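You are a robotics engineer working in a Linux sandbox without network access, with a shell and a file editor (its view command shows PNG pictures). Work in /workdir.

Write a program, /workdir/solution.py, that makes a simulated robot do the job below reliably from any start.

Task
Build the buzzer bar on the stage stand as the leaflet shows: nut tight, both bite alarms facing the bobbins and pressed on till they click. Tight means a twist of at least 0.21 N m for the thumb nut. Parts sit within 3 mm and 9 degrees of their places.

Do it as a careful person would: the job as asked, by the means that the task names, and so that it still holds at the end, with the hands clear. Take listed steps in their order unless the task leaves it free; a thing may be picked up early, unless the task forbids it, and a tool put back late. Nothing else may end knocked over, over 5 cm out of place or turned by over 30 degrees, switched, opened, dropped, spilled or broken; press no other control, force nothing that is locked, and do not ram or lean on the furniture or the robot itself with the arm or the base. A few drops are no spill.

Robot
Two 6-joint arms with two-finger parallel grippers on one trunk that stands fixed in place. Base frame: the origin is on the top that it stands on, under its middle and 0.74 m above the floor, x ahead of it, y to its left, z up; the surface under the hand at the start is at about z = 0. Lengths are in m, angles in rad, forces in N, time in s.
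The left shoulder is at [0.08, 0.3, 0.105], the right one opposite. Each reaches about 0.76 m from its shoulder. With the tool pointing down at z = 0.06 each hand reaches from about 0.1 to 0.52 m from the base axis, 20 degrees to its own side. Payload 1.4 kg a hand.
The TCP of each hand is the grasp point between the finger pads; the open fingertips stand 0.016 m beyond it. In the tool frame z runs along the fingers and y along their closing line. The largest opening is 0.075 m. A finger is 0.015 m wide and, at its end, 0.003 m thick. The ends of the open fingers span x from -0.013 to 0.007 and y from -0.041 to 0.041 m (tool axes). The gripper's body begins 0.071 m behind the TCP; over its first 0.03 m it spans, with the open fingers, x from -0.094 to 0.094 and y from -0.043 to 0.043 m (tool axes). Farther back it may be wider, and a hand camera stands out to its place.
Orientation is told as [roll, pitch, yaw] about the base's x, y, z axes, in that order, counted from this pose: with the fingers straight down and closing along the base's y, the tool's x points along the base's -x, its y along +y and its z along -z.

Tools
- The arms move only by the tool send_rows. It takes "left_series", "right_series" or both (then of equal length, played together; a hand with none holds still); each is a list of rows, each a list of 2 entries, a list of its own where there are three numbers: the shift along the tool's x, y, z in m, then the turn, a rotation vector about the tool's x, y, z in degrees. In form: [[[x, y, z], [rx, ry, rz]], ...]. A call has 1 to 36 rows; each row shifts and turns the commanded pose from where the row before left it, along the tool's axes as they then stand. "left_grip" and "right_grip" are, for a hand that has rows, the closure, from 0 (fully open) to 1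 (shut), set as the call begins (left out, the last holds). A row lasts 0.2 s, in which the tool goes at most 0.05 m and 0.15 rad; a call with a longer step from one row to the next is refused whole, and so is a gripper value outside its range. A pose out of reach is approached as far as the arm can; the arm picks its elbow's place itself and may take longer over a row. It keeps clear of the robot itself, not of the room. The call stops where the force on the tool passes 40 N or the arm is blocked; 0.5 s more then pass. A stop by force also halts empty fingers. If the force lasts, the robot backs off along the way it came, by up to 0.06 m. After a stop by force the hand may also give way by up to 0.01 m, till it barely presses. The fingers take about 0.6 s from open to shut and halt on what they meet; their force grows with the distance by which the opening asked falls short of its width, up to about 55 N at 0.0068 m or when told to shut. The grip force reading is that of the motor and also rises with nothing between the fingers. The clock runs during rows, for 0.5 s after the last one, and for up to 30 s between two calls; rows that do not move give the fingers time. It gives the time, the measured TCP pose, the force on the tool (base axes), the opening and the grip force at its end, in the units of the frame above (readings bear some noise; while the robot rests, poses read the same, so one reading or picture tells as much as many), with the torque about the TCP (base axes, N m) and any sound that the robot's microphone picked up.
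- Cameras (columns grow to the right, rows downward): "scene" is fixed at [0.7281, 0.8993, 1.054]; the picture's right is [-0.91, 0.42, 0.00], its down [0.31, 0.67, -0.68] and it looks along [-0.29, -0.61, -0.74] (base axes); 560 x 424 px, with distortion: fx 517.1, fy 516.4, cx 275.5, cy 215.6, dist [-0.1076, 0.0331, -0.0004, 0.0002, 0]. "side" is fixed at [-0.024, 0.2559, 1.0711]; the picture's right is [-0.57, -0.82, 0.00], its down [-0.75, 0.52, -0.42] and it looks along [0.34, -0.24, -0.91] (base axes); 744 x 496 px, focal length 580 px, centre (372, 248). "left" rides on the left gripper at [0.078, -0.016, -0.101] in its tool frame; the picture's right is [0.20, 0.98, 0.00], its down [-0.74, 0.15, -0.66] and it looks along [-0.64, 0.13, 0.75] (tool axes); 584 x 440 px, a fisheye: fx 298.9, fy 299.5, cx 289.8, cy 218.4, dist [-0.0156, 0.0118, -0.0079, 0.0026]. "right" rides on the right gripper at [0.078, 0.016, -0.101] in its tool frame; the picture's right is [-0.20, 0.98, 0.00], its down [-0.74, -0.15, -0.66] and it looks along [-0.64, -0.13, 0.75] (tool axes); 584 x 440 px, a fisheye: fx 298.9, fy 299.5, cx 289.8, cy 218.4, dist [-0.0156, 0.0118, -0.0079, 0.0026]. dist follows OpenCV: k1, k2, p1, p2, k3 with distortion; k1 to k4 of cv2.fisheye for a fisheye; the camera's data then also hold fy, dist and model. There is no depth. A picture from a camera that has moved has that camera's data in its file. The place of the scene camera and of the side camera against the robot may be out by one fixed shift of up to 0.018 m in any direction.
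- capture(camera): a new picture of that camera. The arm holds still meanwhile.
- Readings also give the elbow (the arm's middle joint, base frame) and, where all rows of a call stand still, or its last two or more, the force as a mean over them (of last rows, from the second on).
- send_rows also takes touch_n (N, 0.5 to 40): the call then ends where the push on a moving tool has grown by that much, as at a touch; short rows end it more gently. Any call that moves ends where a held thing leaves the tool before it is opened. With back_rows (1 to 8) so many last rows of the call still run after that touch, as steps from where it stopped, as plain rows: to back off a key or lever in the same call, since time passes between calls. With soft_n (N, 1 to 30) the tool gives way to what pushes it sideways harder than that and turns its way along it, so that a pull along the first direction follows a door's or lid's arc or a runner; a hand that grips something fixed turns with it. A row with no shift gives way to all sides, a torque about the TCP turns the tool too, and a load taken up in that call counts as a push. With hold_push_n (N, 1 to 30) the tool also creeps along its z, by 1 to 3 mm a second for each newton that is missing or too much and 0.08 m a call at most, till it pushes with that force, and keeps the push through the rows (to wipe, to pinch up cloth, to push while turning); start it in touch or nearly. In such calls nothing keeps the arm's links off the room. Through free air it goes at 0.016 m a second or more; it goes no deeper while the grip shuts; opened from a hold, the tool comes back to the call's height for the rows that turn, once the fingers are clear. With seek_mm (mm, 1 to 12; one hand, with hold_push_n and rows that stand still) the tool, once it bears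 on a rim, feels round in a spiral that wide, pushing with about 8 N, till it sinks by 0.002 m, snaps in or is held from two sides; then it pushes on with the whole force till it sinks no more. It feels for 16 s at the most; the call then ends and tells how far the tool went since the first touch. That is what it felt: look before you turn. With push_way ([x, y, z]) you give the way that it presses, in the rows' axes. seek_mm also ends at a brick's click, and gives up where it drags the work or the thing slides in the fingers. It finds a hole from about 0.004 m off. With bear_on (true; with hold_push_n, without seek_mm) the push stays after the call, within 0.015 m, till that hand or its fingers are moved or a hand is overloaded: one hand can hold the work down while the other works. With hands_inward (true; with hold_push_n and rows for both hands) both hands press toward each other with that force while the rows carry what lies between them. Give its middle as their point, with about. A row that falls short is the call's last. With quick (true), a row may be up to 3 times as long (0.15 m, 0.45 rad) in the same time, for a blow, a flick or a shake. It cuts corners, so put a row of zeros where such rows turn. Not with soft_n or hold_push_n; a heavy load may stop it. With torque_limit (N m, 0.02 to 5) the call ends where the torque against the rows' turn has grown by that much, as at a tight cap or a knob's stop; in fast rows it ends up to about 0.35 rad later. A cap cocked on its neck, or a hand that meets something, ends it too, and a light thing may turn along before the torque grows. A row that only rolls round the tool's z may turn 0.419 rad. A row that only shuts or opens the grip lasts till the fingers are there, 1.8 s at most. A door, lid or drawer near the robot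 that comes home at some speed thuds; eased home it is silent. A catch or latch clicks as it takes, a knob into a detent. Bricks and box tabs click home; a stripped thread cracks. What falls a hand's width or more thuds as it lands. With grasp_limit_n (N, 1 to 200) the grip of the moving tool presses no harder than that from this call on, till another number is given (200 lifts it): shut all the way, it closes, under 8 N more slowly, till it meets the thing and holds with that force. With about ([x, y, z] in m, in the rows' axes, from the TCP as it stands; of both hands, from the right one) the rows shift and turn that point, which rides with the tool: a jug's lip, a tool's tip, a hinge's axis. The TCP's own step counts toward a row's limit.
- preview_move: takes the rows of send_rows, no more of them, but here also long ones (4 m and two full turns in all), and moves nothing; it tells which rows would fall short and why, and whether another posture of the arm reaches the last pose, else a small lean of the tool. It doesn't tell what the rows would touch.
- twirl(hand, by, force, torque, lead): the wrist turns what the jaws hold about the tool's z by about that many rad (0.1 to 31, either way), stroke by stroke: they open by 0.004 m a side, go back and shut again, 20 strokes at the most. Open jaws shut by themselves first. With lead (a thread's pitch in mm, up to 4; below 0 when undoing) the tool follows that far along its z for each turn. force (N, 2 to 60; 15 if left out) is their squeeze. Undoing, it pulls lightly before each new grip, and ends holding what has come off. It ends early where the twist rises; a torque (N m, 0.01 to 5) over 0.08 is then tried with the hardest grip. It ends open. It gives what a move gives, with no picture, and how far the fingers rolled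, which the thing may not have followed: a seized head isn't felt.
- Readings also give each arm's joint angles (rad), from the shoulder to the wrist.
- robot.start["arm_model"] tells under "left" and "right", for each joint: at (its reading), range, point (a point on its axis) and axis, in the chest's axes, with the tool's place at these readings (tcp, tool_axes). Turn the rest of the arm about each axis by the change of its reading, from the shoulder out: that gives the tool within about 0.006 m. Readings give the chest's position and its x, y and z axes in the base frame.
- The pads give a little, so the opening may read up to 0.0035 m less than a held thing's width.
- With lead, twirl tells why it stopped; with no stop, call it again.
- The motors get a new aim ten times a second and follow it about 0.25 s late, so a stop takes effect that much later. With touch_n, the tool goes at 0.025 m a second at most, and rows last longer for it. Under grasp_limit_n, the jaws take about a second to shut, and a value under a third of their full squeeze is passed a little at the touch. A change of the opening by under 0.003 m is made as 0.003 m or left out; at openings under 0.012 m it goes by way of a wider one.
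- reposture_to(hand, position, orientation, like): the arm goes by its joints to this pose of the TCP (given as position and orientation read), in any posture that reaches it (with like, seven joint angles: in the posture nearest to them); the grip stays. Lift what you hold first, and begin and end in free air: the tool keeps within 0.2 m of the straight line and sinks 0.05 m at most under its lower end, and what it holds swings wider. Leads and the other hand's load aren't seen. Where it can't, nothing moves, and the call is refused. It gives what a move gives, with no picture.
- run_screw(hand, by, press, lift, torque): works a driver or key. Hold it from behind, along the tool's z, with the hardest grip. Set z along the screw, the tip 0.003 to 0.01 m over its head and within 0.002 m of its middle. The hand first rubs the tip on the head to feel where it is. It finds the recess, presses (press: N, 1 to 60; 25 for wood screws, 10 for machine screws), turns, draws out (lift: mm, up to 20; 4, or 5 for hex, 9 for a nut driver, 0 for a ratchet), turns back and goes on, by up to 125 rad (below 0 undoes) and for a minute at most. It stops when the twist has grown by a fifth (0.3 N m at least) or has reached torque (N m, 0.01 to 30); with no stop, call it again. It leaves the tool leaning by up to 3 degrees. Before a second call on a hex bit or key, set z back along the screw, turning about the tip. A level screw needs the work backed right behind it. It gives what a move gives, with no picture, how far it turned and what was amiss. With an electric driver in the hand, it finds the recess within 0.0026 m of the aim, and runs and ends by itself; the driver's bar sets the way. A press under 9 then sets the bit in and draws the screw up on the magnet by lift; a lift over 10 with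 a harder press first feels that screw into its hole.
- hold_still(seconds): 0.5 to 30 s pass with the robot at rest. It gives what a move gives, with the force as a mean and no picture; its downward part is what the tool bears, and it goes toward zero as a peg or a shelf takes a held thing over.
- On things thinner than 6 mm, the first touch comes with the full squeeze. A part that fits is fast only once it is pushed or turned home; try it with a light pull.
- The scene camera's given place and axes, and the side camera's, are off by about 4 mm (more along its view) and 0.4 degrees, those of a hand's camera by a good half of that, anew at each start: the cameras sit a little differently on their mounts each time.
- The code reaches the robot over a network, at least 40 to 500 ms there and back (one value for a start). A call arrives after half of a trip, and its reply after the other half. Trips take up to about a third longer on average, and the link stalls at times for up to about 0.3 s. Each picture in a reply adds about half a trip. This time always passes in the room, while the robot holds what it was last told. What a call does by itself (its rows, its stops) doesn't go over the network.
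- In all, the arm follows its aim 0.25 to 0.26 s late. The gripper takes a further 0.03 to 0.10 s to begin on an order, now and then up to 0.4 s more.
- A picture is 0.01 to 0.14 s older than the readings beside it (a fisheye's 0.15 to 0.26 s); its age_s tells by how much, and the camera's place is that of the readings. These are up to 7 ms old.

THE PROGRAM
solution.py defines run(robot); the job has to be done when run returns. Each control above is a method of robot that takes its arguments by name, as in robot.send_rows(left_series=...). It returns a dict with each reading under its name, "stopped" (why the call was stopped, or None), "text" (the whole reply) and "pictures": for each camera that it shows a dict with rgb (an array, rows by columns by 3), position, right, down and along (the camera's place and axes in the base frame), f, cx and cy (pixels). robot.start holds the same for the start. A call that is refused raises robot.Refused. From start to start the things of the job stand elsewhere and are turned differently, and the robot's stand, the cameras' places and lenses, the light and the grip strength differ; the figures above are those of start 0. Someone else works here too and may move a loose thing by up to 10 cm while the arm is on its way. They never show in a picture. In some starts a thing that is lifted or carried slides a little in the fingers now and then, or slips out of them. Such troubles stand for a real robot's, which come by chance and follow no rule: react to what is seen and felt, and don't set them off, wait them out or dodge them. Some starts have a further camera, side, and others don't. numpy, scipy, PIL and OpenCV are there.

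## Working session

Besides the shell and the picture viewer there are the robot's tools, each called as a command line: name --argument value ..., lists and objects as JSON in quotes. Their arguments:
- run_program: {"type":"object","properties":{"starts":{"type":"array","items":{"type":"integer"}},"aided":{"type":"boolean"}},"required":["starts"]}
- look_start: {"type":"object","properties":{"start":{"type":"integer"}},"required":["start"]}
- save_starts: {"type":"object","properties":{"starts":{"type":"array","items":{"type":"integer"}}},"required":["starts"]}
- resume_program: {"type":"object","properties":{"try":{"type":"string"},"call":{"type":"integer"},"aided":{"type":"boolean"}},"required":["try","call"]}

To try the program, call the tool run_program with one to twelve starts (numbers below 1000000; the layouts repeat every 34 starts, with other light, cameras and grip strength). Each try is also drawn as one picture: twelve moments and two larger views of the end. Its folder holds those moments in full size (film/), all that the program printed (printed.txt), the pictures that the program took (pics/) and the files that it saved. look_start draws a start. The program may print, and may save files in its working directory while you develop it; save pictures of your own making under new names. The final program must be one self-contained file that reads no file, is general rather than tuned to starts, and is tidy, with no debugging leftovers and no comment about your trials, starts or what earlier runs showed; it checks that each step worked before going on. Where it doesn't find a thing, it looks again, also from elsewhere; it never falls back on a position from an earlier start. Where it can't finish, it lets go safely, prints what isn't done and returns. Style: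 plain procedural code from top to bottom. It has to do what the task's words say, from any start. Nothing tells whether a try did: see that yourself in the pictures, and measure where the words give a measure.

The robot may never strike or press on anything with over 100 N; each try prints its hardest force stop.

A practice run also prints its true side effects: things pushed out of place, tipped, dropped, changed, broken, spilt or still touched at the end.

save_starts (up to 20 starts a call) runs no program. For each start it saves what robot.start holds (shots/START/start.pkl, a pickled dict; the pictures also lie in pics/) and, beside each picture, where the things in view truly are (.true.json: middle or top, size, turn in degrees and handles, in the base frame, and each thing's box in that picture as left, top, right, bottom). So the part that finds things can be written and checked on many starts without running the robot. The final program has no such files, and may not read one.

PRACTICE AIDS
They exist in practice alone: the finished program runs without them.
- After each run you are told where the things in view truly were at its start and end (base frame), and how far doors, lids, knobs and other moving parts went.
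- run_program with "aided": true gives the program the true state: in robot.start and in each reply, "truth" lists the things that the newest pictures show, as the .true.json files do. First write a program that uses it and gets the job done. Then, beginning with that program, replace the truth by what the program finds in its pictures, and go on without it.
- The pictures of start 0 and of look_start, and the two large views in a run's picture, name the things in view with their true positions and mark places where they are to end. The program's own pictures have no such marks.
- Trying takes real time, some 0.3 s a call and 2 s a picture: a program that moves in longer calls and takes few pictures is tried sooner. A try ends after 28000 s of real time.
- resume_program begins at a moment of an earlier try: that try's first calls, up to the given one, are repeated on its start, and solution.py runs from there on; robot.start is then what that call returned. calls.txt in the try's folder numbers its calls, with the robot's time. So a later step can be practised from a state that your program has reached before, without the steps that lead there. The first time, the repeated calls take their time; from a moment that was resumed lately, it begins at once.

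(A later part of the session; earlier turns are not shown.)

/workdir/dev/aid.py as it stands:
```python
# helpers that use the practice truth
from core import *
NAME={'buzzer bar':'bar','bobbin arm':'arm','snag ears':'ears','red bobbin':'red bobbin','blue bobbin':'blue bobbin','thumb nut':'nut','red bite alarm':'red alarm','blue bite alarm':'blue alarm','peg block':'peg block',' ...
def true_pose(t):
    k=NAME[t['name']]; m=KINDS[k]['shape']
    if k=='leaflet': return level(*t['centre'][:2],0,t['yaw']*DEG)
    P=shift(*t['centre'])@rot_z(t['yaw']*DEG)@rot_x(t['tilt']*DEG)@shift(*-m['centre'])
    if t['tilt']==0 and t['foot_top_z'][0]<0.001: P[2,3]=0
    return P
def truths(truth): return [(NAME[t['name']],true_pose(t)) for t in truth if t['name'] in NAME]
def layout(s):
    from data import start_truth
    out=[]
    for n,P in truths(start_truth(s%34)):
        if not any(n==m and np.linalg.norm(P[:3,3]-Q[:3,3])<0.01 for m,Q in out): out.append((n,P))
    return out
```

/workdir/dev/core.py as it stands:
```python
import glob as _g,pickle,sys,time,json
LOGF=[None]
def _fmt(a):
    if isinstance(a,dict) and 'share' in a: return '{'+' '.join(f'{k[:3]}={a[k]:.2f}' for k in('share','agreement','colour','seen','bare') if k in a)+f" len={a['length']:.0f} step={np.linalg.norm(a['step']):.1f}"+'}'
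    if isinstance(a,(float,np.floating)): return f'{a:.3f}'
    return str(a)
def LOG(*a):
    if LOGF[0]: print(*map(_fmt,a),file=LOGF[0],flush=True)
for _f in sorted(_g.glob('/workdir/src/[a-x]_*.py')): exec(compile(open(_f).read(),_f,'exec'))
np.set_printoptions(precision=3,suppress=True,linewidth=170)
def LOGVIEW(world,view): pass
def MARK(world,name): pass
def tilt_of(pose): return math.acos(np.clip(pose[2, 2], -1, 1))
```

```bash
cd /workdir; cat src/j_grips.py src/k_steps.py src/m_run.py
```

```text
# ---------------------------------------------------------------- ways to hold the things

def grips(point, width, yaws, pitches, effort, seats=True, depth=3, askew=((0, 0),), most=math.pi):
    """Tool poses in a thing's frame that pinch it at a point (mm), from above or pitched about the closing line,
    which lies along y at yaw 0. The point lies at a depth past the TCP, or as deep as the table lets it.
    Askew grips are off the square by turns about the tool's x and z. Grips that don't seat, or that are pitched
    by more than the most, only bring a thing nearer."""
    found = []
    for yaw, pitch, (lean, twist) in itertools.product(*(np.array(angles) * DEG for angles in (yaws, pitches, askew))):
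        sin, cos = math.sin(pitch), math.cos(pitch)
        low = 16 - (point[2] - 1.2 - 5.3 * abs(sin)) / cos if cos > 0.3 else 0
        pad = shift(-5 * sin * MM * (low > depth), 0, -max(low, depth) * MM)
        found.append(dict(pose=level(*np.array(point) * MM, yaw) @ rot_y(-pitch) @ DOWN @ rot_x(lean) @ rot_z(twist) @ pad,
                          width=width * MM * (1 + 0.4 * math.hypot(lean, twist)), seats=seats and abs(pitch) < most, askew=math.hypot(lean, twist),
                          effort=effort + (1.0 if low > depth else 0.6) * sin ** 2 + 6 * math.hypot(lean, twist)))
    return found


def toppled_grips(name, tilt, point, width, askew=((0, 0),)):
    """Grips across a thing that lies tilted (degrees about x, then y), at a point in its own frame."""
    rest = lying(KINDS[name]["shape"], *tilt)
    found = grips(carry(rest, [np.array(point) * MM])[0] / MM, width, (90, 270), range(-60, 61, 15), 1.0, False, 7, askew)
    return [dict(grip, pose=inv(rest) @ grip["pose"]) for grip in found]


def all_grips():
    leaning, steep, round_about, across = range(-45, 46, 5), range(-114, 115, 6), range(-140, 141, 7), (90, 270)
    bar = grips((0, 0, 6.4), 28.6, (0, 180), leaning, 0)
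    for s in (-1, 1):
        bar += grips((85 * s, -30, 30), 9.8, across, leaning[::2], 1.5, False)
        bar += grips((40 * s, -12.4, 6.4), 12.8, (-27.7 * s, 180 - 27.7 * s), leaning[::2], 0.5, False)
    arm = grips((0, 0, 3.4), 25.6, across, leaning, 0) + grips((0, -30, 3.4), 9.4, across, leaning[::2], 0.5, False)
    arm += grips((0, -58, 3.4), 18.8, [y + a for y in across for a in (-45, -22, 0, 22, 45)], leaning[::2], 0.8, False)
    arm += [grip for x in (-13, 13) for grip in grips((x, 0, 3.4), 25.6, (0, 180), leaning[::2], 2.0, False)]
    for s in (-1, 1):
        for point, width in (((-7 * s, 0, 3.8), 7.3), ((0, -23, 3.5), 5.4), ((0, -38, 3.5), 5.4)):
            arm += toppled_grips("arm", (0, 90 * s), point, width, [(0, 0), (20, 0), (-20, 0)])
    arm += toppled_grips("arm", (-164, 0), (0, -27, 3.5), 9.4) + toppled_grips("arm", (-164, 0), (0, -58, 4), 18.6)
    ears = [grip for z in (40, 65, 90) for grip in grips((0, 24, z), 41.2, across, range(-56, 57, 7), z / 200)]
    for s in (-1, 1):
        ears += grips((18 * s, 24, 80), 5.2, (0, 180), range(-56, 57, 14), 1.5, False)
        ears += [grip for z in (45, 85) for grip in grips((18 * s, 24, z), 5.2, (0, 180), steep, 2.5, False, 9)]
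    ears += [grip for z in (25, 65, 88) for grip in grips((0, 24, z), 41.2, across, steep, 1.5, False, 12)]
    ears += grips((0, -2, 3.4), 25.4, across, steep, 1.5, False, 10) + grips((0, 21, 3.4), 47, across, steep, 1.5, False, 10)
    alarm = [grip for z in (28, 40, 52) for grip in grips((0, 0, z), 41.4, across, round_about, abs(z - 40) / 100, most=1.0)]
    alarm += [grip for z in (24, 40, 56) for grip in grips((0, 6, z), 41.4, across, round_about[::2], 0.5, False, 10)]
    alarm += grips((0, 2, 7), 21.4, across, round_about[::2], 1.2, False, 10)
    alarm += grips((0, 5, 40), 41.4, across, range(-135, 136, 15), 0.3, False, 10,
                   [(a * k, b * k) for a in (-12, 0, 12) for b in (-12, 0, 12) for k in (1, 1.8) if a or b])
    alarm += grips((0, 0, 26), 27.4, (0, 180), round_about, 1.5, False, 8) + grips((0, 0, 57), 27.4, (0, 180), round_about, 2.0, False, 10)
    bobbin = grips((0, 0, 17), 19.2, (0,), round_about, 0) + grips((0, 0, 15), 19.2, (0,), range(-90, 91, 4), 0.5, depth=11)
    nut = grips((0, 0, 6.5), 29.4, (0,), leaning, 0) + toppled_grips("nut", (0, 90), (-6, 0, 5.9), 11.4)
    return {"bar": bar, "arm": arm, "ears": ears, "nut": nut,
            "red alarm": alarm, "blue alarm": alarm, "red bobbin": bobbin, "blue bobbin": bobbin}


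GRIPS = all_grips()
STAND_OFF = 0.04
LIFT = 0.02
REGRIP = 1.2
SITE = model([block("table", -125, 125, -115, 45, 0, 100, edges=False)])
SLACKS = (0.022, 0.014, 0.009)


def loose_parts(world):
    return [thing for thing in world["things"] if thing["name"] in GRIPS and not thing["seat"] and not thing["holder"]]


def rests_for(world, thing):
    """The ways in which a thing may be put down. One that has fallen over may be left lying for a while."""
    rest = rest_of(thing, pose_of(world, thing))[0]
    return [thing["rests"][k] for k in (*range(thing["steady"]), *({rest, thing["usual"]} if rest >= thing["usual"] else ()))]


def backed(tools, distance):
    """Tool poses drawn back from a grip, along the fingers and, unless one of them is under the other, as much upward."""
    out = tools.copy()
    out[..., :3, 3] += distance * unit(UP * np.clip(1.5 - 2 * np.abs(tools[..., 2, 1:2]), 0, 1) - tools[..., :3, 2])
    return out


def lifted(poses, height):
    return shift(0, 0, height) @ poses


def strains(arm, thing, choice, poses, rise):
    """How hard it is for an arm to hold a thing, to lift it by so much and to draw back empty:
    for each of some poses that differ only in place and yaw, for each of their twins, and for each of a choice of grips."""
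    tools = twins(thing, poses)[:, :, None] @ np.array([grip["pose"] for grip in choice])
    first, costs = tools[0].reshape(-1, 4, 4), np.full(tools.shape[:3], np.inf)
    lowest = np.min([heights(FINGERS[1], first), heights(PALMS[arm["hand"]], first) - 0.008], axis=0)
    open_to = np.broadcast_to((lowest > -0.001).reshape(tools.shape[1:3]), costs.shape)
    tools = tools[open_to]
    margin = np.min([joints_to(arm, at)[1] for at in (tools, backed(tools, STAND_OFF), lifted(tools, rise))], axis=0)
    costs[open_to] = np.where(margin > 0.05, 0.03 / np.maximum(margin - 0.02, 0.01), np.inf)
    return costs


def elbow_room(arm, others, thing, pose, grip, rise):
    """The room round a hand that takes or leaves a thing at a pose, and the opening that leaves the most.
    What lies just under the fingertips only has to stay untouched."""
    tool = pose @ grip["pose"]
    around = others if thing["holder"] else joined(others, hulls([(thing["shape"], lifted(pose, 0.005), -0.005)]))
    empty = joints_to(arm, np.array([tool] + [backed(lifted(tool, 0.005), d) for d in np.linspace(0, STAND_OFF, 4)]))[0]
    full = joints_to(arm, np.array([tool, lifted(tool, 0.005), lifted(tool, rise / 2), lifted(tool, rise)]))[0]

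    def least(q, scene, opening):
        spare = room(arm, q, scene, opening, floor=np.r_[0.001, [FAR] * (len(q) - 1)])
        return spare[1:].min() if spare[0] > (-0.002 if thing["holder"] else 0.0003) else -1

    best = (-1, OPEN)
    for slack in SLACKS:
        if slack / 2 + 0.004 > best[0]:
            best = max(best, (min(least(empty, around, grip["width"] + slack), slack / 2 + 0.004), grip["width"] + slack))
    return best[0] > 0 and min(best[0], least(full, others, grip["width"])), best[1]


def setbacks(arm, thing, tools):
    """A cost for tool poses like those in which an arm has failed with a thing."""
    costs = np.zeros(len(tools))
    for hand, failed in thing["failures"]:
        between = inv(failed) @ tools
        alike = (np.linalg.norm(between[:, :3, 3], axis=1) < 0.03) & (np.trace(between, axis1=1, axis2=2) > 3.85)
        costs += 0.7 * alike * (hand == arm["hand"])
    return costs


def holds(world, thing, pose, rise, seating=False, more=()):
    """For each arm and grip, or for those that hold it now, the best way to hold a thing at a pose or at one of its twins."""
    found, arms, choice = [], list(world["arms"].values()), GRIPS[thing["name"]]
    if thing["holder"]:
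        arms = [world["arms"][thing["holder"]]]
        choice = [dict(arms[0]["grip"], pose=inv(thing["pose"]), effort=0)]
    for arm in arms:
        others = scene_for(world, arm, [thing], other_arm=False, more=more)
        others["pads"] -= thing["give"]
        for grip, costs in zip(choice, strains(arm, thing, choice, pose[None], rise)[0].T):
            costs = costs + setbacks(arm, thing, twins(thing, pose) @ grip["pose"])
            best = dict(cost=np.inf, arm=arm, grip=grip)
            for k in np.argsort(costs)[:12]:
                if costs[k] < best["cost"] - 0.25 and (grip["seats"] or not seating):
                    spare, opening = elbow_room(arm, others, thing, twins(thing, pose)[k], grip, rise)
                    cost = costs[k] + 0.002 / (spare - 0.001) - 0.14 if spare > 0.002 else np.inf
                    if cost < best["cost"]:
                        best.update(cost=cost, pose=twins(thing, pose)[k], opening=opening)
            found.append(best)
    return found


def costs_of(found):
    return np.array([hold["cost"] + hold["grip"]["effort"] / 2 for hold in found])


def free_places(world, thing, rest):
    """Random poses in which a thing would rest like this on the table near the stand, as clear of all else as can be had."""
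    rng, stand = world["rng"], named(world, "stand")[0]["pose"]
    count = 1500 if thing["turns"] == 1 else 300 if rest[2, 2] > 0.9 else 600
    poses = rot_z(rng.uniform(-math.pi, math.pi, count))
    spots = np.c_[rng.uniform(-0.4, 0.4, count), rng.uniform(-0.3, 0.12, count), np.zeros(count)]
    poses[:, :2, 3] = carry(stand, spots)[:, :2]
    poses = poses[(poses[:, 0, 3] > 0.1) & (np.abs(poses[:, 1, 3]) < 0.42)] @ rest
    hemmed = [(other["shape"], other["pose"], 0.08) for other in loose_parts(world) if other["give"] and other is not thing]
    spare = gaps(thing["shape"], poses, scene_for(world, world["arms"]["left"], [thing], False, [(SITE, stand, 0.0)] + hemmed))
    return poses[spare >= min(0.03, np.percentile(spare, 94))]


def strains_at(world, thing, places):
    """For each of some arrays of poses on the table, all in one: how hard each arm finds each grip."""
    arms, choice = world["arms"].values(), GRIPS[thing["name"]]
    costs = np.vstack([np.hstack([strains(arm, thing, choice, poses, LIFT).min(1) for arm in arms]) for poses in places])
    return costs + [grip["effort"] / 2 for _ in arms for grip in choice]


def plan_righting(world, thing, takes):
    """A move that leaves a flat part, which lies on its side or back, rolled so far that it tips to the next better way of lying.
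    That takes a square grip; with any other the part is left as it lies, in the open."""
    square = np.where([take["grip"]["askew"] for take in takes], np.inf, costs_of(takes))
    choices = [([lying(thing["shape"], 0, s * roll) for s in (-1, 1)], square) for roll in (25, 35, 45, 110, 125)
               if math.cos(roll * DEG) > thing["pose"][2, 2] + 0.3 and square.min() < np.inf]
    for rests, before in choices + [([thing["rests"][rest_of(thing, thing["pose"])[0]]], costs_of(takes))]:
        places = [lifted(free_places(world, thing, rest), 0.007) for rest in rests]
        for place in np.vstack(places)[np.argsort((strains_at(world, thing, places) + before).min(1))[:5]]:
            drops = holds(world, thing, place, LIFT)
            costs = before + costs_of(drops)
            if costs.min() < np.inf:
                return takes[costs.argmin()], drops[costs.argmin()], False
    return None


def plan_rake(world, thing, count=8000):
    """The arm, and the ends of a stroke along the table, by which its shut fingers push a thing farthest into the open."""
    rng, shape, pose, offers = world["rng"], thing["shape"], thing["pose"], []
    lanes = shift(*carry(pose, [shape["centre"]])[0, :2]) @ rot_z(rng.uniform(-math.pi, math.pi, count))
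    leans = rot_z(rng.uniform(-math.pi, math.pi, count)) @ rot_y(rng.uniform(0, 1.35, count))
    tools = lanes @ leans @ rot_z(rng.uniform(-math.pi, math.pi, count)) @ DOWN @ shift(0, 0, -0.016)
    tools[:, 2, 3] += 0.002 - np.minimum(heights(FINGERS[1], tools), heights(FINGERS[-1], tools))
    behind, ahead = rng.uniform(0.015, shape["size"] + 0.02, count), rng.uniform(0.03, 0.08, count)
    strokes, slid = np.repeat(tools[:, None], 6, 1), np.tile(pose, (count, 6, 1, 1))
    strokes[..., :3, 3] += np.linspace(-behind, ahead, 6).T[..., None] * lanes[:, None, :3, 0]
    slid[..., :3, 3] += np.linspace(0.008, ahead + 0.015, 6).T[..., None] * lanes[:, None, :3, 0]
    strokes = np.concatenate([backed(strokes[:, :1], STAND_OFF), strokes, backed(strokes[:, -1:], STAND_OFF)], 1)
    for arm in world["arms"].values():
        q, margin = joints_to(arm, strokes)
        others = scene_for(world, arm, [thing], False)
        others["pads"] -= thing["give"] / 2
        some = np.flatnonzero((margin.min(1) > 0.08) & (leans[:, 0, 2] < 0.45))
        some = some[gaps(shape, slid[some].reshape(-1, 4, 4), others).reshape(-1, 6).min(1) > 0]
        some = some[room(arm, q[some, :2].reshape(-1, 6), hulls([(shape, pose, 0.0)]), 0.0).reshape(-1, 2).min(1) > 0.002]
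        spare = room(arm, q[some].reshape(-1, 6), others, 0.0, floor=FAR).reshape(-1, 8).min(1)
        site = joined(others, hulls([(SITE, named(world, "stand")[0]["pose"], 0.0)]))
        worth = gaps(shape, slid[some, -1], site) + 5 * np.minimum(spare, 0.008)
        offers += [(w, arm, strokes[k, 1], strokes[k, -2]) for w, k in zip(worth[spare > 0.001], some[spare > 0.001])]
    return max(offers, key=lambda offer: offer[0])[1:] if offers else None


def plan_for(world, thing, goal, rise, aside=False):
    """The next move on a thing's way to its seat: straight there, or to a place where it can be gripped anew.
    Gives how to take it, how to leave it, and whether that is at the seat."""
    takes, leaves = holds(world, thing, thing["pose"], LIFT), holds(world, thing, goal, rise, True)
    before, after = costs_of(takes), costs_of(leaves)
    if before.min() == np.inf:
        return None
    if aside:
        after = np.minimum(after, 5)
    if thing["name"] in ("arm", "nut") and thing["pose"][2, 2] < 0.5:
        return plan_righting(world, thing, takes)
    k = np.argmin(before + after)
    bound = np.inf if aside else before[k] + after[k]
    best = (takes[k], leaves[k], True) if bound < np.inf else None
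    if bound < REGRIP + 0.8:
        return best
    places = [free_places(world, thing, rest) for rest in rests_for(world, thing)]
    there, holding = strains_at(world, thing, places), after
    for _ in range(3):
        onward = (there + holding).min(1) + REGRIP
        holding = np.minimum(after, (there + onward[:, None]).min(0))
    totals, places = (there + before).min(1) + onward, np.vstack(places)
    for p in np.argsort(totals)[:8]:
        if totals[p] < bound - 0.3:
            drops = holds(world, thing, places[p], LIFT)
            first, second = before + costs_of(drops), holding + costs_of(drops)
            k = np.argmin(first)
            if first[k] + second.min() + REGRIP < bound:
                bound, best = first[k] + second.min() + REGRIP, (takes[k], drops[k], False)
    return best


# ---------------------------------------------------------------- the leaflet's steps
# Each: the part, the step whose part bears it, its place on that part, how far above that the post ends,
# and how far above it the part stops till it is turned or pressed home (mm).

STEPS = [
    ("bar", None, (0, 0, 62), 29, 0),
    ("nut", None, (0, 0, 76), 15, 8),
    ("arm", 0, (-85, -30, 14), 30, 0),
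    ("arm", 0, (85, -30, 14), 30, 0),
    ("ears", 0, (-85, -30, 22.3), 21.7, 1),
    ("ears", 0, (85, -30, 22.3), 21.7, 1),
    ("red alarm", 0, (-85, -30, 30.4), 13.6, 3),
    ("blue alarm", 0, (85, -30, 30.4), 13.6, 3),
    ("red bobbin", 2, (0, -58, 8), 20, 0),
    ("blue bobbin", 3, (0, -58, 8), 20, 0),
]
HOVER = 0.014


def build(world):
    """Does the leaflet's steps in their order, and checks the whole set at the end. Tells what is left undone."""
    if not get_ready(world):
        return ["the whole set; not found: " + ", ".join(t["name"] for t in world["things"] if not t["sure"])]
    steps = assign_parts(world)
    clear_site(world, steps)
    for number, step in enumerate(steps):
        if not do_step(world, step, steps):
            return [later["part"]["name"] for later in steps[number:]]
    undone, since = [], world["looks"]
    for step in steps:
        thing = step["part"]
        if not confirm(world, step, since):
            if "bobbin" in thing["name"]:
                thing.update(seat=None, sure=False, sights=0, fallen=True)
            if thing["seat"] or not do_step(world, step, steps):
                undone.append(thing["name"] + " (not seen in its place)")
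    return undone


def stand_down(world):
    """Puts down whatever is still held and takes both hands clear."""
    for arm in world["arms"].values():
        if holding(world, arm):
            put_down(world, arm)
    for arm in world["arms"].values():
        go(world, arm, parked(arm))


def run(robot):
    world = new_world(robot)
    try:
        undone = build(world)
    except robot.Refused as refusal:
        undone = [f"the rest of the set, since a move was refused: {refusal}"]
    stand_down(world)
    print("Not done: " + "; ".join(undone) if undone else "The buzzer bar is built.")
```

```bash
cd /workdir; sed -n 1,290p src/l_work.py
```

```text
# ---------------------------------------------------------------- picking up and putting down

SQUEEZE = 35


def face_right(world, thing):
    """Takes an alarm as turned about, if that is what its front has shown."""
    if thing["facing"] < -0.3:
        LOG("FLIP", thing["name"], thing["facing"])
        reframe(world, thing, rot_z(math.pi))
        thing["facing"] *= -1


def aim_error(arm, tool):
    step = to_step(inv(tool_of(arm)) @ tool)
    return np.linalg.norm(step[:3]) + 0.03 * np.linalg.norm(step[3:])


def attach(world, arm, thing, grip):
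    """Notes that a thing is in a hand, where the closing fingers have centred it and, as far as they can, squared it."""
    tool = tool_of(arm)
    follows = adjoint(inv(tool)) @ (twist_of(world, thing) - arm_twist(world, arm, tool_of))
    off = to_step(inv(tool) @ thing["pose"] @ grip["pose"]) * [1, 0, 1, 0, 1, 0]
    spread = np.r_[np.array([0.8, 0.4, 0.6]) * MM, np.array([1.0, 1.5, 1.5]) * DEG] + grip["askew"] * np.array([0.005] * 3 + [0.6, 0.2, 0.6])
    put(world, thing, from_step(off) @ inv(grip["pose"]), spread, shift(0, 0, 0.008), follows, arm["hand"])
    arm.update(load=thing, grip=grip, held=arm["opening"], studied=False)


def mislay(world, thing, near):
    """Notes that a thing has come to lie somewhere near a pose."""
    spot = shift(*near[:2, 3])
    put(world, thing, spot @ rot_z(yaw_of(near)), np.r_[[0.005] * 2, 0.0002, 0.005, 0.005, 0.2], spot)
    thing.update(sure=False, sights=0, fallen=True, give=0.0)
    LOG("LOST", thing["name"])


def holding(world, arm):
    if arm["load"] and arm["opening"] < 0.6 * arm["held"]:
        mislay(world, arm["load"], pose_of(world, arm["load"]))
        arm["load"] = None
    return arm["load"] is not None


def look_at_load(world, arm):
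    """Looks how a thing sits in the hand, where it may have slid. Tells whether it is still there."""
    if holding(world, arm):
        look(world, arm)
    return arm["load"] is not None


def pick_up(world, thing, hold):
    """Takes a thing from the table, checking its place on the way. Tells whether it is lifted in the hand."""
    arm, grip = hold["arm"], hold["grip"]
    reframe(world, thing, inv(thing["pose"]) @ hold["pose"])
    planned = thing["pose"] @ grip["pose"]
    LOG("PICK", thing["name"], arm["hand"], hold["cost"], hold["opening"], grip["askew"], to_step(grip["pose"]), planned[:3, 3])
    if not go(world, arm, joints_to(arm, backed(planned, STAND_OFF))[0], min(hold["opening"], OPEN)):
        return False
    for distance in (0.016, 0.006):
        look(world, arm)
        tool = thing["pose"] @ grip["pose"]
        change = to_step(inv(planned) @ tool)
        if not just_seen(world, thing):
            thing.update(sights=min(thing["sights"], 1))
        if not just_seen(world, thing) or np.linalg.norm(change[:3]) > 0.008 or np.linalg.norm(change[3:]) > 0.2:
            LOG("pick: not there", change)
            return False
        if not glide(world, arm, backed(tool, distance), 1.0, 0.008):
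            return False
    for trim in (0.8, 0.6, 0.6):
        if trim == 0.8 or aim_error(arm, tool) > 0.0012:
            glide(world, arm, tool, trim)
    LOG("at grip", to_step(inv(tool) @ tool_of(arm)) * 1000, world["reply"][arm["hand"] + "_ft_force"])
    if aim_error(arm, tool) < 0.004:
        send(world, arm, [], 0.0, grasp_limit_n=SQUEEZE)
        LOG("closed", arm["opening"] * 1000, grip["width"] * 1000, world["reply"][arm["hand"] + "_finger_force"])
        if -0.0045 - 0.02 * grip["askew"] < arm["opening"] - grip["width"] < 0.004 + 0.02 * grip["askew"] and arm["opening"] > 0.001:
            attach(world, arm, thing, grip)
            look(world, arm)
            glide(world, arm, lifted(tool, LIFT))
            return holding(world, arm)
    let_go(world, arm, hold["opening"])
    loosen(world, thing, *play_of(thing, 3))
    return False


def let_go(world, arm, opening):
    """Opens a hand and draws it back."""
    tool = tool_of(arm)
    send(world, arm, [], min(opening, OPEN))
    arm["load"] = None
    return glide(world, arm, backed(tool, STAND_OFF), pace=0.008, rest=2)


def anywhere(world, arm):
    """A way to leave the thing in a hand on the table, as near as can be; if the fingers are in the way, from just above it."""
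    thing = arm["load"]
    now, grip, usual = pose_of(world, thing), dict(pose=inv(thing["pose"])), rests_for(world, thing)
    for rests, height, most in ((usual, 0.0, 0.6), (usual, 0.003, 1.0), (thing["rests"], 0.003, 1.0), (usual, 0.008, 2.0),
                                (thing["rests"], 0.02, np.inf)):
        places = [lifted(free_places(world, thing, rest), height) for rest in rests]
        places = np.vstack([poses[strains(arm, thing, [grip], poses, LIFT).min((1, 2)) < most] for poses in places])
        turn = np.array([np.linalg.norm(to_step(inv(now) @ place)[3:]) for place in places])
        for k in np.argsort(np.linalg.norm(places[:, :2, 3] - now[:2, 3], axis=1) + 0.1 * turn)[:40]:
            hold = holds(world, thing, places[k], LIFT)[0]
            if hold["cost"] < most:
                return hold
    return None


def put_down(world, arm, places=()):
    """Sets the thing in a hand on the table, at one of some poses if it can. Tells whether the hand is empty."""
    thing = arm["load"]
    for attempt, place in enumerate([*places, None, None, None, None]):
        hold = None if place is None else holds(world, thing, place, LIFT)[0]
        hold = hold if hold and hold["cost"] < np.inf else anywhere(world, arm)
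        LOG("PUT", thing["name"], hold and hold["pose"][:3, 3])
        arrived = hold is not None and go(world, arm, joints_to(arm, lifted(hold["pose"], LIFT) @ inv(thing["pose"]))[0])
        if not (look_at_load(world, arm) if attempt < 3 else holding(world, arm)):
            return True
        tool = hold["pose"] @ inv(thing["pose"]) if arrived else None
        if arrived and aim_error(arm, lifted(tool, LIFT)) < 0.025 and glide(world, arm, lifted(tool, 0.006), 1.0):
            glide(world, arm, lifted(tool, -0.0015), 0.8, 0.003)
            if holding(world, arm):
                release(world, arm, hold)
            return True
        if not holding(world, arm):
            return True
    return False


def release(world, arm, hold):
    """Lets go of a thing that is on the table, and looks how it has come to rest."""
    thing = arm["load"]
    pose = pose_of(world, thing)
    rest, twin = rest_of(thing, hold["pose"])
    flat = pose @ inv(hold["pose"]) @ twin @ inv(thing["rests"][rest])
    LOG("down", to_step(inv(hold["pose"]) @ pose) * 1000, world["reply"][arm["hand"] + "_ft_force"])
    lay(world, thing, rest, [*flat[:2, 3], yaw_of(flat)], twist_of(world, thing), pose[:3, 3] + UP, 0.002)
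    let_go(world, arm, hold["opening"])
    look(world, arm)
    thing.update(sights=thing["sights"] if just_seen(world, thing) else 0, give=0.0)


def rake(world, thing):
    """Pushes a thing that no grip can reach out into the open. Tells whether the fingers got to it."""
    stroke, was = plan_rake(world, thing), thing["pose"]
    if stroke is None:
        return False
    arm, first, last = stroke
    LOG("RAKE", thing["name"], arm["hand"], first[:3, 3], last[:3, 3], first[:3, 2])
    make_way(world, arm, [first, last])
    if not go(world, arm, joints_to(arm, backed(first, STAND_OFF))[0], 0.0):
        return False
    look(world, arm)
    first, last = shift(*(thing["pose"] - was)[:2, 3]) @ np.array([first, last])
    for tool, trim in ((backed(first, 0.016), 1.0), (backed(first, 0.004), 1.0), (first, 0.8), (last, 0.0)):
        if not glide(world, arm, tool, trim):
            break
    mislay(world, thing, shift(*tool_of(arm)[:2, 3] - first[:2, 3]) @ thing["pose"])
    glide(world, arm, backed(tool_of(arm), STAND_OFF), pace=0.008, rest=2)
    return True


# ---------------------------------------------------------------- fitting a part on its post

def seat_of(world, step):
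    return step["on"]["pose"] @ shift(*step["at"])


def off_seat(world, step, thing):
    """The shift and turn from a part's seat to the part."""
    return to_step(inv(seat_of(world, step)) @ pose_of(world, thing))


def tool_over(world, step, thing, height, wiggle=np.zeros(6)):
    return seat_of(world, step) @ shift(0, 0, height) @ from_step(wiggle) @ inv(thing["pose"])


def line_up(world, arm, step, watched):
    """Brings the hole of the part in a hand just over the end of its post, with the other hand's camera if that watches.
    Gives up if the part is not seen to sit in the fingers about as thought."""
    thing, top, since = arm["load"], step["top"], world["looks"]
    for height in (0.005, 0.002):
        if watched:
            loosen(world, thing, *play_of(thing, 0.7))
            arm["studied"] = False
        if not look_at_load(world, arm):
            return False
        if watched:
            look(world, partner(world, arm))
        tool = tool_over(world, step, thing, top + height)
        if thing["last"] <= since or thing["facing"] < -0.3 or aim_error(arm, tool) > 0.03:
            LOG("ASKEW", thing["last"] > since, thing["facing"], aim_error(arm, tool))
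            return False
        if not glide(world, arm, tool, 1.0, rest=2):
            return False
        LOG("lined", off_seat(world, step, thing) * 1000)
    for _ in range(5):
        if np.hypot(*off_seat(world, step, thing)[:2]) < 0.0007:
            break
        glide(world, arm, tool_over(world, step, thing, top + 0.002), 0.6)
        LOG("lined", off_seat(world, step, thing) * 1000)
    return holding(world, arm)


def lower(world, arm, step, heights, most):
    """Lowers a part through heights over its seat till it lags by the most allowed. Tells how high it got."""
    thing = arm["load"]
    for height in heights:
        moved_on = glide(world, arm, tool_over(world, step, thing, height), pace=0.0025, rest=0)
        if not holding(world, arm):
            return np.inf
        off = off_seat(world, step, thing)
        LOG("lower", height * 1000, off * 1000, world["reply"][arm["hand"] + "_ft_force"])
        if not moved_on or off[2] - height > most:
            break
    return off[2]


def slide_on(world, arm, step, reach):
    """Slides the part in a hand down its post, and wiggles it so far where it sticks. Tells whether it gets to its stop."""
    thing, height = arm["load"], step["top"] + 0.002
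    for _ in range(4):
        height = lower(world, arm, step, np.r_[np.arange(height - 0.005, step["stop"], -0.004), step["stop"] - 0.002], 0.003)
        if height < step["stop"] + 0.003 or height == np.inf:
            break
        for a in np.arange(1, 9) * math.pi / 4:
            wiggle = np.r_[math.cos(a) * reach, math.sin(a) * reach, 0, 0, 0, math.sin(2 * a) * 0.05]
            glide(world, arm, tool_over(world, step, thing, height - 0.003, wiggle), rest=0)
            LOG("wiggle", off_seat(world, step, thing) * 1000, world["reply"][arm["hand"] + "_ft_force"])
            if not holding(world, arm):
                return False
            if off_seat(world, step, thing)[2] < height - 0.002:
                break
        else:
            return False
        height = off_seat(world, step, thing)[2]
    return height < step["stop"] + 0.003


def sits(world, arm, step, watched):
    """Looks whether the part in a hand has gone down its post, and has not just tipped or slid in the fingers."""
    thing = arm["load"]
    loosen(world, thing, *play_of(thing, 0.7))
    arm["studied"] = False
    for onlooker in [arm, partner(world, arm)][:1 + watched]:
        look(world, onlooker)
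        off = off_seat(world, step, thing)
        LOG("SITS", thing["name"], just_seen(world, thing), off[:3] * 1000, off[3:] / DEG)
        if just_seen(world, thing) and np.hypot(*off[:2]) < 0.003 and off[2] < step["stop"] + 0.004 and np.hypot(*off[3:5]) < 0.2:
            return True
    return False


def note_seated(world, step, lean, height=0.0):
    """Notes that a part is on its seat, or so high above it, where it may lean by some degrees."""
    pose = seat_of(world, step) @ shift(0, 0, height)
    spread = np.r_[np.array([0.3, 0.3, 0.5 + 0.2 * lean]) * MM, np.array([lean, lean, 2.0]) * DEG]
    put(world, step["part"], pose, spread, pose, twist_of(world, step["on"]))
    step["part"].update(seat=step, last=0, fallen=False)


def confirm(world, step, since=0):
    """Looks till a part has been seen on its seat since a given look. Tells whether it has."""
    thing = step["part"]
    for attempt in range(4):
        if attempt:
            middle = carry(thing["pose"], [thing["shape"]["centre"]])
            arm = go_look(world, list(world["arms"].values()), middle, lambda sharp: sharp ** 2, (0.18, 0.26))
            if arm:
                look(world, arm)
        off = off_seat(world, step, thing)
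        LOG("SEATED", thing["name"], thing["last"] > since, off[:3] * 1000, off[3:] / DEG)
        if thing["last"] > since and np.hypot(*off[:2]) < 0.004 + 0.001 * attempt and -0.004 < off[2] < step["stop"] + 0.004:
            return True
    return False


def fit_on(world, arm, step):
    """Puts the part in a hand on its post and lets go. Tells whether it got there; if not, the hand may still hold it."""
    thing = arm["load"]
    for reach in (0.002, 0.003, 0.004):
        face_right(world, thing)
        hold = holds(world, thing, seat_of(world, step), step["top"] + HOVER)[0]
        LOG("FIT", thing["name"], hold["cost"])
        if hold["cost"] == np.inf:
            return False
```

```bash
cd /workdir; sed -n 290,545p src/l_work.py
```

```text
            return False
        reframe(world, thing, inv(hold["pose"]) @ seat_of(world, step))
        for part in world["things"]:
            if part["seat"]:
                loosen(world, part, *play_of(part, 0.5))
        above, home = tool_over(world, step, thing, step["top"] + HOVER), tool_over(world, step, thing, 0)
        if not go(world, arm, joints_to(arm, above)[0]) or not holding(world, arm):
            return False
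        watched = watch(world, arm, [above, home, backed(home, STAND_OFF)])
        if line_up(world, arm, step, watched):
            MARK(world, "lined")
            above, world["clicked"] = lifted(tool_of(arm), HOVER), False
            down = slide_on(world, arm, step, reach) and (world["clicked"] or sits(world, arm, step, watched))
            if down and ("alarm" not in thing["name"] or press_home(world, arm, step)):
                note_seated(world, step, 0.7 if step["stop"] > 0.002 else 3.5, step["stop"] * (thing["name"] == "nut"))
                let_go(world, arm, hold["opening"])
                look(world, partner(world, arm) if watched else arm)
                return True
        if holding(world, arm):
            glide(world, arm, above, rest=2)
        if not holding(world, arm):
            return False
        loosen(world, thing, *play_of(thing, 1))
        arm["studied"] = False
        look(world, arm)
    return False


def press_home(world, arm, step):
    """Presses the alarm in a hand down its post, harder and harder till it clicks. Tells whether it did."""
    thing = arm["load"]
    send(world, arm, [], 0.0, grasp_limit_n=200)
    for depth in np.arange(0.002, 0.046, 0.003):
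        if world["clicked"] or not holding(world, arm) or world["reply"][arm["hand"] + "_ft_force"][2] > 34:
            break
        if not glide(world, arm, tool_over(world, step, thing, -depth), rest=2):
            break
        LOG("press", depth, off_seat(world, step, thing) * 1000, world["reply"][arm["hand"] + "_ft_force"])
    if holding(world, arm):
        glide(world, arm, tool_over(world, step, thing, off_seat(world, step, thing)[2] - 0.001))
    return world["clicked"] and holding(world, arm)


# ---------------------------------------------------------------- tightening the nut

NUT_OPENING = 0.046
FIRM = 0.38


def nut_stroke(world, step):
    """The arm, and its tool poses told from the nut's seat, for the longest clockwise stroke with little lean."""
    offers, yaws = [], np.arange(44, -44, -1) * 0.14
    for arm in world["arms"].values():
        scene = scene_for(world, arm, [step["part"]], other_arm=False)
        for grip in (grip for grip in GRIPS["nut"] if grip["seats"]):
            tools = seat_of(world, step) @ shift(0, 0, 0.003) @ rot_z(yaws) @ grip["pose"]
            q, margin = joints_to(arm, tools)
            free = np.flatnonzero((margin > 0.1) & (room(arm, q, scene, NUT_OPENING) > 0.001))
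            for run in np.split(free, np.flatnonzero(np.diff(free) > 1) + 1):
                run = run[np.cumsum(joints_to(arm, lifted(tools[run], 0.025))[1] > 0.05) > 0][:23]
                offers.append((len(run) - 40 * grip["effort"], arm, inv(seat_of(world, step)) @ tools[run]))
    return max(offers, key=lambda offer: offer[0])[1:]


def sweep(world, arm, tools, **more):
    return send(world, arm, tool_at(arm["hand"], joints_to(arm, tools)[0]), **more)


def wring(world, arm, step, start):
    """Turns the nut on by small steps till it resists firmly. Tells the greatest twist that was read."""
    most = 0.0
    for angle in np.arange(1, 11) * 0.03:
        sweep(world, arm, (seat_of(world, step) @ rot_z(-angle) @ start)[None], rest=3)
        lever = tool_of(arm)[:3, 3] - seat_of(world, step)[:3, 3]
        twist = world["reply"][arm["hand"] + "_ft_torque"][2] + np.cross(lever, world["reply"][arm["hand"] + "_ft_force"])[2]
        most = max(most, twist)
        LOG("wring", angle, yaw_of(tool_of(arm) @ inv(seat_of(world, step) @ start)), twist, arm["opening"], world["reply"][arm["hand"] + "_finger_force"])
        if most > FIRM + 0.12:
            break
    return most


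def tighten(world, step):
    """Turns the nut down stroke by stroke. Tells whether it ends on the bar with a firm twist."""
    nut, (arm, tools) = step["part"], nut_stroke(world, step)
    LOG("STROKE", arm["hand"], len(tools), tilt_of(tools[0] @ DOWN) / DEG)
    make_way(world, arm, seat_of(world, step) @ tools[::5])
    if not go(world, arm, joints_to(arm, lifted(seat_of(world, step) @ tools[0], 0.025))[0], NUT_OPENING):
        return False
    look(world, arm)
    glide(world, arm, seat_of(world, step) @ tools[0])
    snug = tight = False
    for stroke in range(40):
        send(world, arm, [], 0.0, grasp_limit_n=200)
        if snug:
            MARK(world, "snug")
            snug = tight = wring(world, arm, step, tools[0]) > FIRM
        else:
            snug = not sweep(world, arm, seat_of(world, step) @ tools[1:], torque_limit=0.25)
        here = np.argmin([aim_error(arm, tool) for tool in seat_of(world, step) @ tools])
        LOG("turned", stroke, here, world["reply"][arm["hand"] + "_ft_force"], world["reply"][arm["hand"] + "_ft_torque"])
        send(world, arm, [arm["aim"]] * 3 + list(tool_at(arm["hand"], joints_to(arm, seat_of(world, step) @ tools[here::-1])[0])), NUT_OPENING)
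        loosen(world, nut, np.array([0, 0, 0.0007, 0, 0, 0]), nut["pose"])
        nut["pose"] = nut["pose"] @ shift(0, 0, -0.00125 * 0.14 * here / (2 * math.pi))
        if snug or stroke % 5 == 4:
            note_seated(world, named(world, "bar")[0]["seat"], 0.7 if tight else 3.5)
            look(world, arm)
            LOG("NUT", off_seat(world, step, nut) * 1000)
        if tight:
            break
    glide(world, arm, lifted(seat_of(world, step) @ tools[0], 0.025))
    return tight and off_seat(world, step, nut)[2] < 0.002


# ---------------------------------------------------------------- the job

def next_move(world, thing, goal, rise, aside=False):
    """Plans a move. Where a thing is hemmed in, later plans may cut into the hulls round it, which are a little too wide."""
    face_right(world, thing)
    plan = plan_for(world, thing, goal, rise, aside)
    if plan is None:
        thing["give"] = min(thing["give"] + 0.002, 0.006)
    return plan


def carry_out(world, thing, plan, step):
    """Does one planned move, and remembers where it fails. Tells whether it seated the part."""
    take, leave, seating = plan
    arm, tools = take["arm"], [hold["pose"] @ hold["grip"]["pose"] for hold in (take, leave)]
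    make_way(world, arm, tools)
    taken = pick_up(world, thing, take)
    if taken and seating and fit_on(world, arm, step):
        return True
    stuck = not taken or aim_error(arm, lifted(tools[0], LIFT)) < 0.015
    if thing["sure"] and (seating or not taken):
        thing["failures"].append((arm["hand"], tools[0 if stuck else 1]))
    if holding(world, arm):
        put_down(world, arm, [leave["pose"]] * (not seating) + [take["pose"]] * bool(stuck))
    return False


def move_aside(world, thing, steps):
    step = next(step for step in steps if step["part"] is thing)
    for _ in range(3):
        if thing["holder"] or not survey(world, [thing], 20):
            return False
        plan = next_move(world, thing, step["nominal"], step["top"] + HOVER, aside=True)
        if plan is None:
            return False
        carry_out(world, thing, plan, step)
        if np.linalg.norm(thing["pose"][:2, 3] - plan[1]["pose"][:2, 3]) < 0.02:
            return True
    return False


def unblock(world, thing, step, steps):
    """Moves aside the loose part that bars the most grips for taking a thing or for seating it.
    Where none does, and planning has failed before, it rakes the thing out or moves its nearest neighbour."""
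    at_seat = costs_of(holds(world, thing, step["nominal"], step["top"] + HOVER, True)).min() == np.inf
    pose, rise = (step["nominal"], step["top"] + HOVER) if at_seat else (thing["pose"], LIFT)

    def apart(other):
        return np.linalg.norm(other["pose"][:2, 3] - pose[:2, 3])

    def grips_without(other):
        emptier = dict(world, things=[t for t in world["things"] if t is not other])
        return np.isfinite(costs_of(holds(emptier, thing, pose, rise, at_seat))).sum()

    near = sorted((other for other in loose_parts(world) if other is not thing and other["sure"] and apart(other) < 0.22), key=apart)
    gains = np.array([grips_without(other) for other in near]) - grips_without(None)
    if any(move_aside(world, near[k], steps) for k in np.argsort(-gains, kind="stable")[:2] if gains[k] > 0):
        return
    if thing["give"] > 0.003 and (at_seat or not rake(world, thing)) and near:
        move_aside(world, near[0], steps)


def assign_parts(world):
    """The leaflet's steps with the parts that they take, of a pair each to the nearer side."""
    stand, leaflet = named(world, "stand")[0], named(world, "leaflet")[0]
    if (inv(stand["pose"]) @ leaflet["pose"])[1, 3] < 0:
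        reframe(world, stand, rot_z(math.pi))
    steps = []
    for name, on, at, top, stop in STEPS:
        free = [thing for thing in named(world, name) if not any(thing is step["part"] for step in steps)]
        part = min(free, key=lambda thing: 0 if thing["pose"] is None else (inv(stand["pose"]) @ thing["pose"])[0, 3])
        at = np.array(at) * MM
        steps.append(dict(part=part, on=stand if on is None else steps[on]["part"], at=at, top=top * MM,
                          stop=stop * MM, nominal=(stand["pose"] if on is None else steps[on]["nominal"]) @ shift(*at)))
    return steps


def clear_site(world, steps):
    """Moves aside the parts that the growing set would hem in, or that would be in the way of its building."""
    for number, step in enumerate(steps[1:], 1):
        thing = step["part"]
        built = [(earlier["part"]["shape"], earlier["nominal"], 0.0) for earlier in steps[:number]]
        if thing["sure"] and np.linalg.norm(thing["pose"][:2, 3] - steps[0]["nominal"][:2, 3]) < 0.25:
            now, later = (costs_of(holds(world, thing, thing["pose"], LIFT, more=more)).min() for more in ((), built))
            in_way = gaps(thing["shape"], np.array([lifted(thing["pose"], up) for up in (0, 0.03, 0.06, 0.09)]), hulls(built)).min() < 0.012
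            LOG("site", thing["name"], now, later, in_way)
            for attempt in range(3 if in_way or later > min(now + 0.7, 3) else 0):
                if attempt and thing["sure"] and not thing["holder"]:
                    unblock(world, thing, step, steps)
                if move_aside(world, thing, steps):
                    break


def fell_on_post(world, step):
    """Whether a part that slipped out right over its post is seen to have slid down it."""
    thing = step["part"]
    if thing["sure"] or "alarm" in thing["name"] or np.hypot(*off_seat(world, step, thing)[:2]) > 0.006:
        return False
    note_seated(world, step, 3.5, step["stop"] * (thing["name"] == "nut"))
    return True


def do_step(world, step, steps):
    """Finds a step's part and fits it, with as many moves as it takes. Tells whether it is seen to be in its place."""
    thing = step["part"]
    for _ in range(14):
        if not all([put_down(world, arm) for arm in world["arms"].values() if holding(world, arm)]):
            return False
        survey(world, [part for part in loose_parts(world) if not part["sure"]], 4)
        if overdue(world) or not survey(world, [thing], 26):
            return False
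        plan = next_move(world, thing, seat_of(world, step), step["top"] + HOVER)
        if plan is None:
            LOG("no plan", thing["name"])
            thing["sights"] = 0
            unblock(world, thing, step, steps)
        elif carry_out(world, thing, plan, step) or fell_on_post(world, step):
            for earlier in steps if "alarm" in thing["name"] else ():
                if earlier["part"]["seat"] and earlier is not step and (earlier["at"][:2] == step["at"][:2]).all():
                    note_seated(world, earlier, 0.7)
            if confirm(world, step):
                return thing["name"] != "nut" or tighten(world, step) or tighten(world, step)
            thing.update(seat=None, sure=False, sights=0, fallen=True)
    return False


def get_ready(world):
    for arm in world["arms"].values():
        rise(world, arm)
    for _ in range(2):
        forget(world)
        for arm in world["arms"].values():
            look(world, arm)
    survey(world, world["things"], 12)
    ready = survey(world, [thing for thing in world["things"] if thing["name"] != "peg block"], 36)
    for thing in named(world, "leaflet") + named(world, "stand"):
        thing["sights"] += 4
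    return ready
```

```bash
cd /workdir; cat dev/cu.py; cat dev/harness.py; cat dev/build.py; ls dev; ls runs/025_start166 | head; grep -n "not there" runs/025_start166/printed.txt | head -20
```

```text
# close-ups: cu.py run name view... [-h half] [-n px] [-p plain]
import sys; sys.path.insert(0,'/workdir/dev')
from harness import *
import view as V, hand0
def getv(run,n):
    d=pickle.load(open(f'/workdir/runs/{run}/views/{int(n):03d}.pkl','rb')); d['pic']['rgb']=cv2.imdecode(d['pic']['rgb'],1); return d
def closeups(run,name,n,half=None,px=400,near=None):
    d=getv(run,n); p=d['pic']; Ci=inv(d['C'])
    T=[(nm,Ci@P) for nm,P,_,_ in d['things']]
    at=d['tool'][:3,3] if near is None else np.array(near)
    P=min((P for nm,P,_,_ in d['things'] if nm==name),key=lambda P:np.linalg.norm(P[:3,3]-at)); sh=KINDS[name]['shape']
    im,warp=hand0.closeup(p,carry(Ci@P,[sh['centre']])[0],half or sh['size']*1.3,px,up=d['C'][2,:3])
    plain=im.copy(); H=[(s,Ci@Q) for s,Q in hand_bodies(d['hand'],d['tool'],d['opening'])]
    for nm,Q in T:
        if nm!='leaflet': hand0.draw(im,p,KINDS[nm]['shape'],Q,[(KINDS[m]['shape'],R) for m,R in T if R is not Q],warp,(0,255,0) if nm==name else (255,0,255))
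    cv2.putText(plain,str(n),(4,14),0,0.5,(255,255,0))
    return plain,im
if __name__=='__main__':
    a=sys.argv[1:]; o={}
    while a[-2:-1] and a[-2].startswith('-'): o[a[-2]]=float(a[-1]); a=a[:-2]
    R=[closeups(a[0],a[1],n,o.get('-h'),int(o.get('-n',400))) for n in a[2:]]
    V.save(V.grid([r[0] for r in R]+[r[1] for r in R],len(R)))
# dev only: logging, checkpoints, comparison with the truth
import sys,os; sys.path.insert(0,'/workdir/dev')
import core
from core import *
from aid import truths,NAME
class Counted:
    def __init__(s,robot,n=0): s.r=robot; s.n=n; s.start=robot.start; s.Refused=robot.Refused; s.truth=None
    def __getattr__(s,k):
        f=getattr(s.r,k)
        def g(**a):
            s.n+=1; r=f(**a); s.truth=r.get('truth') or s.truth
            new={k:v for k,v in r.items() if not k.startswith(('left','right','chest')) and k not in('t','text','stopped','pictures','truth','taken','stops so far') and not k.startswith('stopped')}
            if new: LOG('EXTRA',s.n,new)
            return r
        return g
LAST={}
def logview(world,view):
    arm=view['arm']; C=camera_of(arm); os.makedirs('views',exist_ok=True); R=world['robot']
    S=[(t['name'],pose_of(world,t),t['sure'],t['last']==world['looks']) for t in world['things'] if t['pose'] is not None]
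    pic=dict(view['picture']); pic['rgb']=cv2.imencode('.png',pic['rgb'])[1]
    pickle.dump(dict(pic=pic,C=C,things=S,truth=R.truth,n=R.n,t=world['reply'].get('t'),hand=arm['hand'],tool=tool_of(arm),opening=arm['opening']),open(f"views/{world['looks']:03d}.pkl",'wb'))
    if R.truth:
        for t in world['things']:
            if t['seat'] and t['last']==world['looks'] and t is [x['part'] for x in world['steps'] if x['part']['seat']][-1]:
                c=[x for x in R.truth if NAME.get(x['name'])==t['name']]
                if c:
                    x=min(c,key=lambda x:np.linalg.norm(x['centre']-t['pose'][:3,3])); LOG('   ON',t['name'],x['centre'],x['yaw'],x['tilt'],x['foot_top_z'],'est z',t['pose'][2,3]*1000)
    if R.truth and arm['load']:
        t=arm['load']; T=truths(R.truth); P=pose_of(world,t)
        ref=[x for x in named(world,'bar') if x is not t and x['seat']]
        c=[Q for n,Q in T if n==t['name']]
        if c:
            mid=[t['shape']['centre']]; Q=min(c,key=lambda Q:np.linalg.norm(Q[:3,3]-P[:3,3])); d=carry(P,mid)[0]-carry(Q,mid)[0]
            B=[Q for n,Q in T if n=='bar']; m=[KINDS['bar']['shape']['centre']]
            e=d-(carry(ref[0]['pose'],m)[0]-carry(B[0],m)[0]) if ref and B else d*np.nan
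            LOG('   TRUTH',t['name'],'abs',d*1e3,'rel',e*1e3,'tilt',round(tilt_of(P)/DEG,1),round(tilt_of(Q)/DEG,1),'dyaw',round(wrap(yaw_of(P)-yaw_of(Q))/DEG,1))
def mark(world,name):
    R=world['robot']; os.makedirs('marks',exist_ok=True); LOG('MARK',name,R.n,world['reply'].get('t'))
    strip=lambda t:{k:t.pop(k) for k in list(t) if k in('shape','rests') or isinstance(k,tuple)}
    kept=[strip(t) for t in world['things']+[world['probe']]]
    pickle.dump(dict(world,robot=None,reply={k:v for k,v in world['reply'].items() if k!='pictures'}),open(f'marks/{R.n}.pkl','wb'))
    for t,k in zip(world['things']+[world['probe']],kept): t.update(k)
core.LOGVIEW=logview; core.MARK=mark
def begin(robot):
    LOGF[0]=open('log.txt','w'); return new_world(Counted(robot))
def load(robot,folder,n):
    LOGF[0]=open('log.txt','w'); world=pickle.load(open(f'/workdir/runs/{folder}/marks/{n}.pkl','rb')); world['robot']=Counted(robot,n)
    for t in world['things']+[world['probe']]: t.update(KINDS[t['name']]); t.setdefault('give',0.0)
    return world
def job(world,upto=99):
    if 'steps' not in world:
        LOG('READY',get_ready(world)); world['steps']=assign_parts(world); mark(world,'ready')
    if not any(t['seat'] for t in world['things']):
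        clear_site(world,world['steps']); world['cleared']=True
    for k,step in enumerate(world['steps'][:upto]):
        if step['part']['seat']: continue
        mark(world,f'step {k} {step["part"]["name"]}')
        if not do_step(world,step,world['steps']): print('failed',k); LOG('FAILED',k); return
    mark(world,'end')
import faulthandler
def watchdog(seconds): faulthandler.dump_traceback_later(seconds,exit=True)
_begin,_load=begin,load
def begin(robot,seconds=2700): watchdog(seconds); return _begin(robot)
def load(robot,folder,n,seconds=1800): watchdog(seconds); return _load(robot,folder,n)
import glob
def marks(run): return sorted(int(os.path.basename(f)[:-4]) for f in glob.glob(f'/workdir/runs/{run}/marks/*.pkl'))
def getw(run,n):
    world=pickle.load(open(f'/workdir/runs/{run}/marks/{n}.pkl','rb')); world.setdefault('leniency',0)
    for t in world['things']+[world['probe']]: t.update(KINDS[t['name']]); t.setdefault('fallen',False); t.setdefault('hint',None); t.setdefault('give',0.0)
    return world
# src -> solution.py; "log" keeps the dev logging (not for the final program); further args are extra tails
import glob,re,sys,ast
text=open('/workdir/src/0_head.txt').read()+''.join(open(f).read() for f in sorted(glob.glob('/workdir/src/[a-x]_*.py')))
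clean=re.sub(r'^ *(LOG|LOGVIEW|MARK)\(.*\n','',text,flags=re.M)
names=[n.name for n in ast.parse(clean).body if isinstance(n,ast.FunctionDef)]
print(len(clean.split('\n')),'lines; unused:',[n for n in names if len(re.findall(r'\b'+n+r'\b',clean))<2 and n!='run'],'twice:',{n for n in names if names.count(n)>1},'longest',max(map(len,clean.split('\n'))))
out=text+''.join(open('/workdir/dev/'+f).read() for f in ['devtail.txt']+sys.argv[2:]) if sys.argv[1:2]==['log'] else clean
ast.parse(out); open('/workdir/solution.py','w').write(out)
__pycache__
accept.pkl
accept.py
aid.py
as.sh
assoc.py
ba.pkl
ba.py
bias.pkl
bias.py
build.py
cl.py
core.py
cu.py
cuat.py
data.py
det1.pkl
det1.py
det2.py
det3.py
det4.py
det5.py
det6.py
det7.py
devtail.txt
draw.py
dry.py
e1.py
e2.py
e3.py
e4.py
e5.py
e6.py
e7.py
e8.py
ed.py
err.py
err2.py
err3.py
explore.py
fake.py
fing.py
fit1.py
foundstat.py
hand0.py
harness.py
hem.py
jt.py
kin.py
knob.py
knob2.py
lg.sh
mot.py
ov.py
plan1.py
plan2.py
pressstat.py
refind.py
refind2.py
replay.py
risechk.py
shapes.py
stable.py
stats.pkl
stats.py
sv.py
t1.py
t10.py
t11.py
t12.py
t13.py
t14.py
t2.py
t3.py
t4.py
t5.py
t6.py
t7.py
t8.py
t9.py
top.py
top2.py
tune_arm.py
view.py
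why.py
calls.txt
film
film.png
log.txt
marks
pics
printed.txt
solution.py
views
```

```bash
cd /workdir; for s in 157 158 159 160 161 162 163 164 165 167 169; do echo == $s; grep -B12 "not there" runs/025_start$s/printed.txt | grep -E "PICK|not there|vague|unclear" | cut -c1-260; done | head -120
```

```text
== 157
== 158
== 159
== 160
== 161
== 162
== 163
== 164
== 165
== 167
== 169
```

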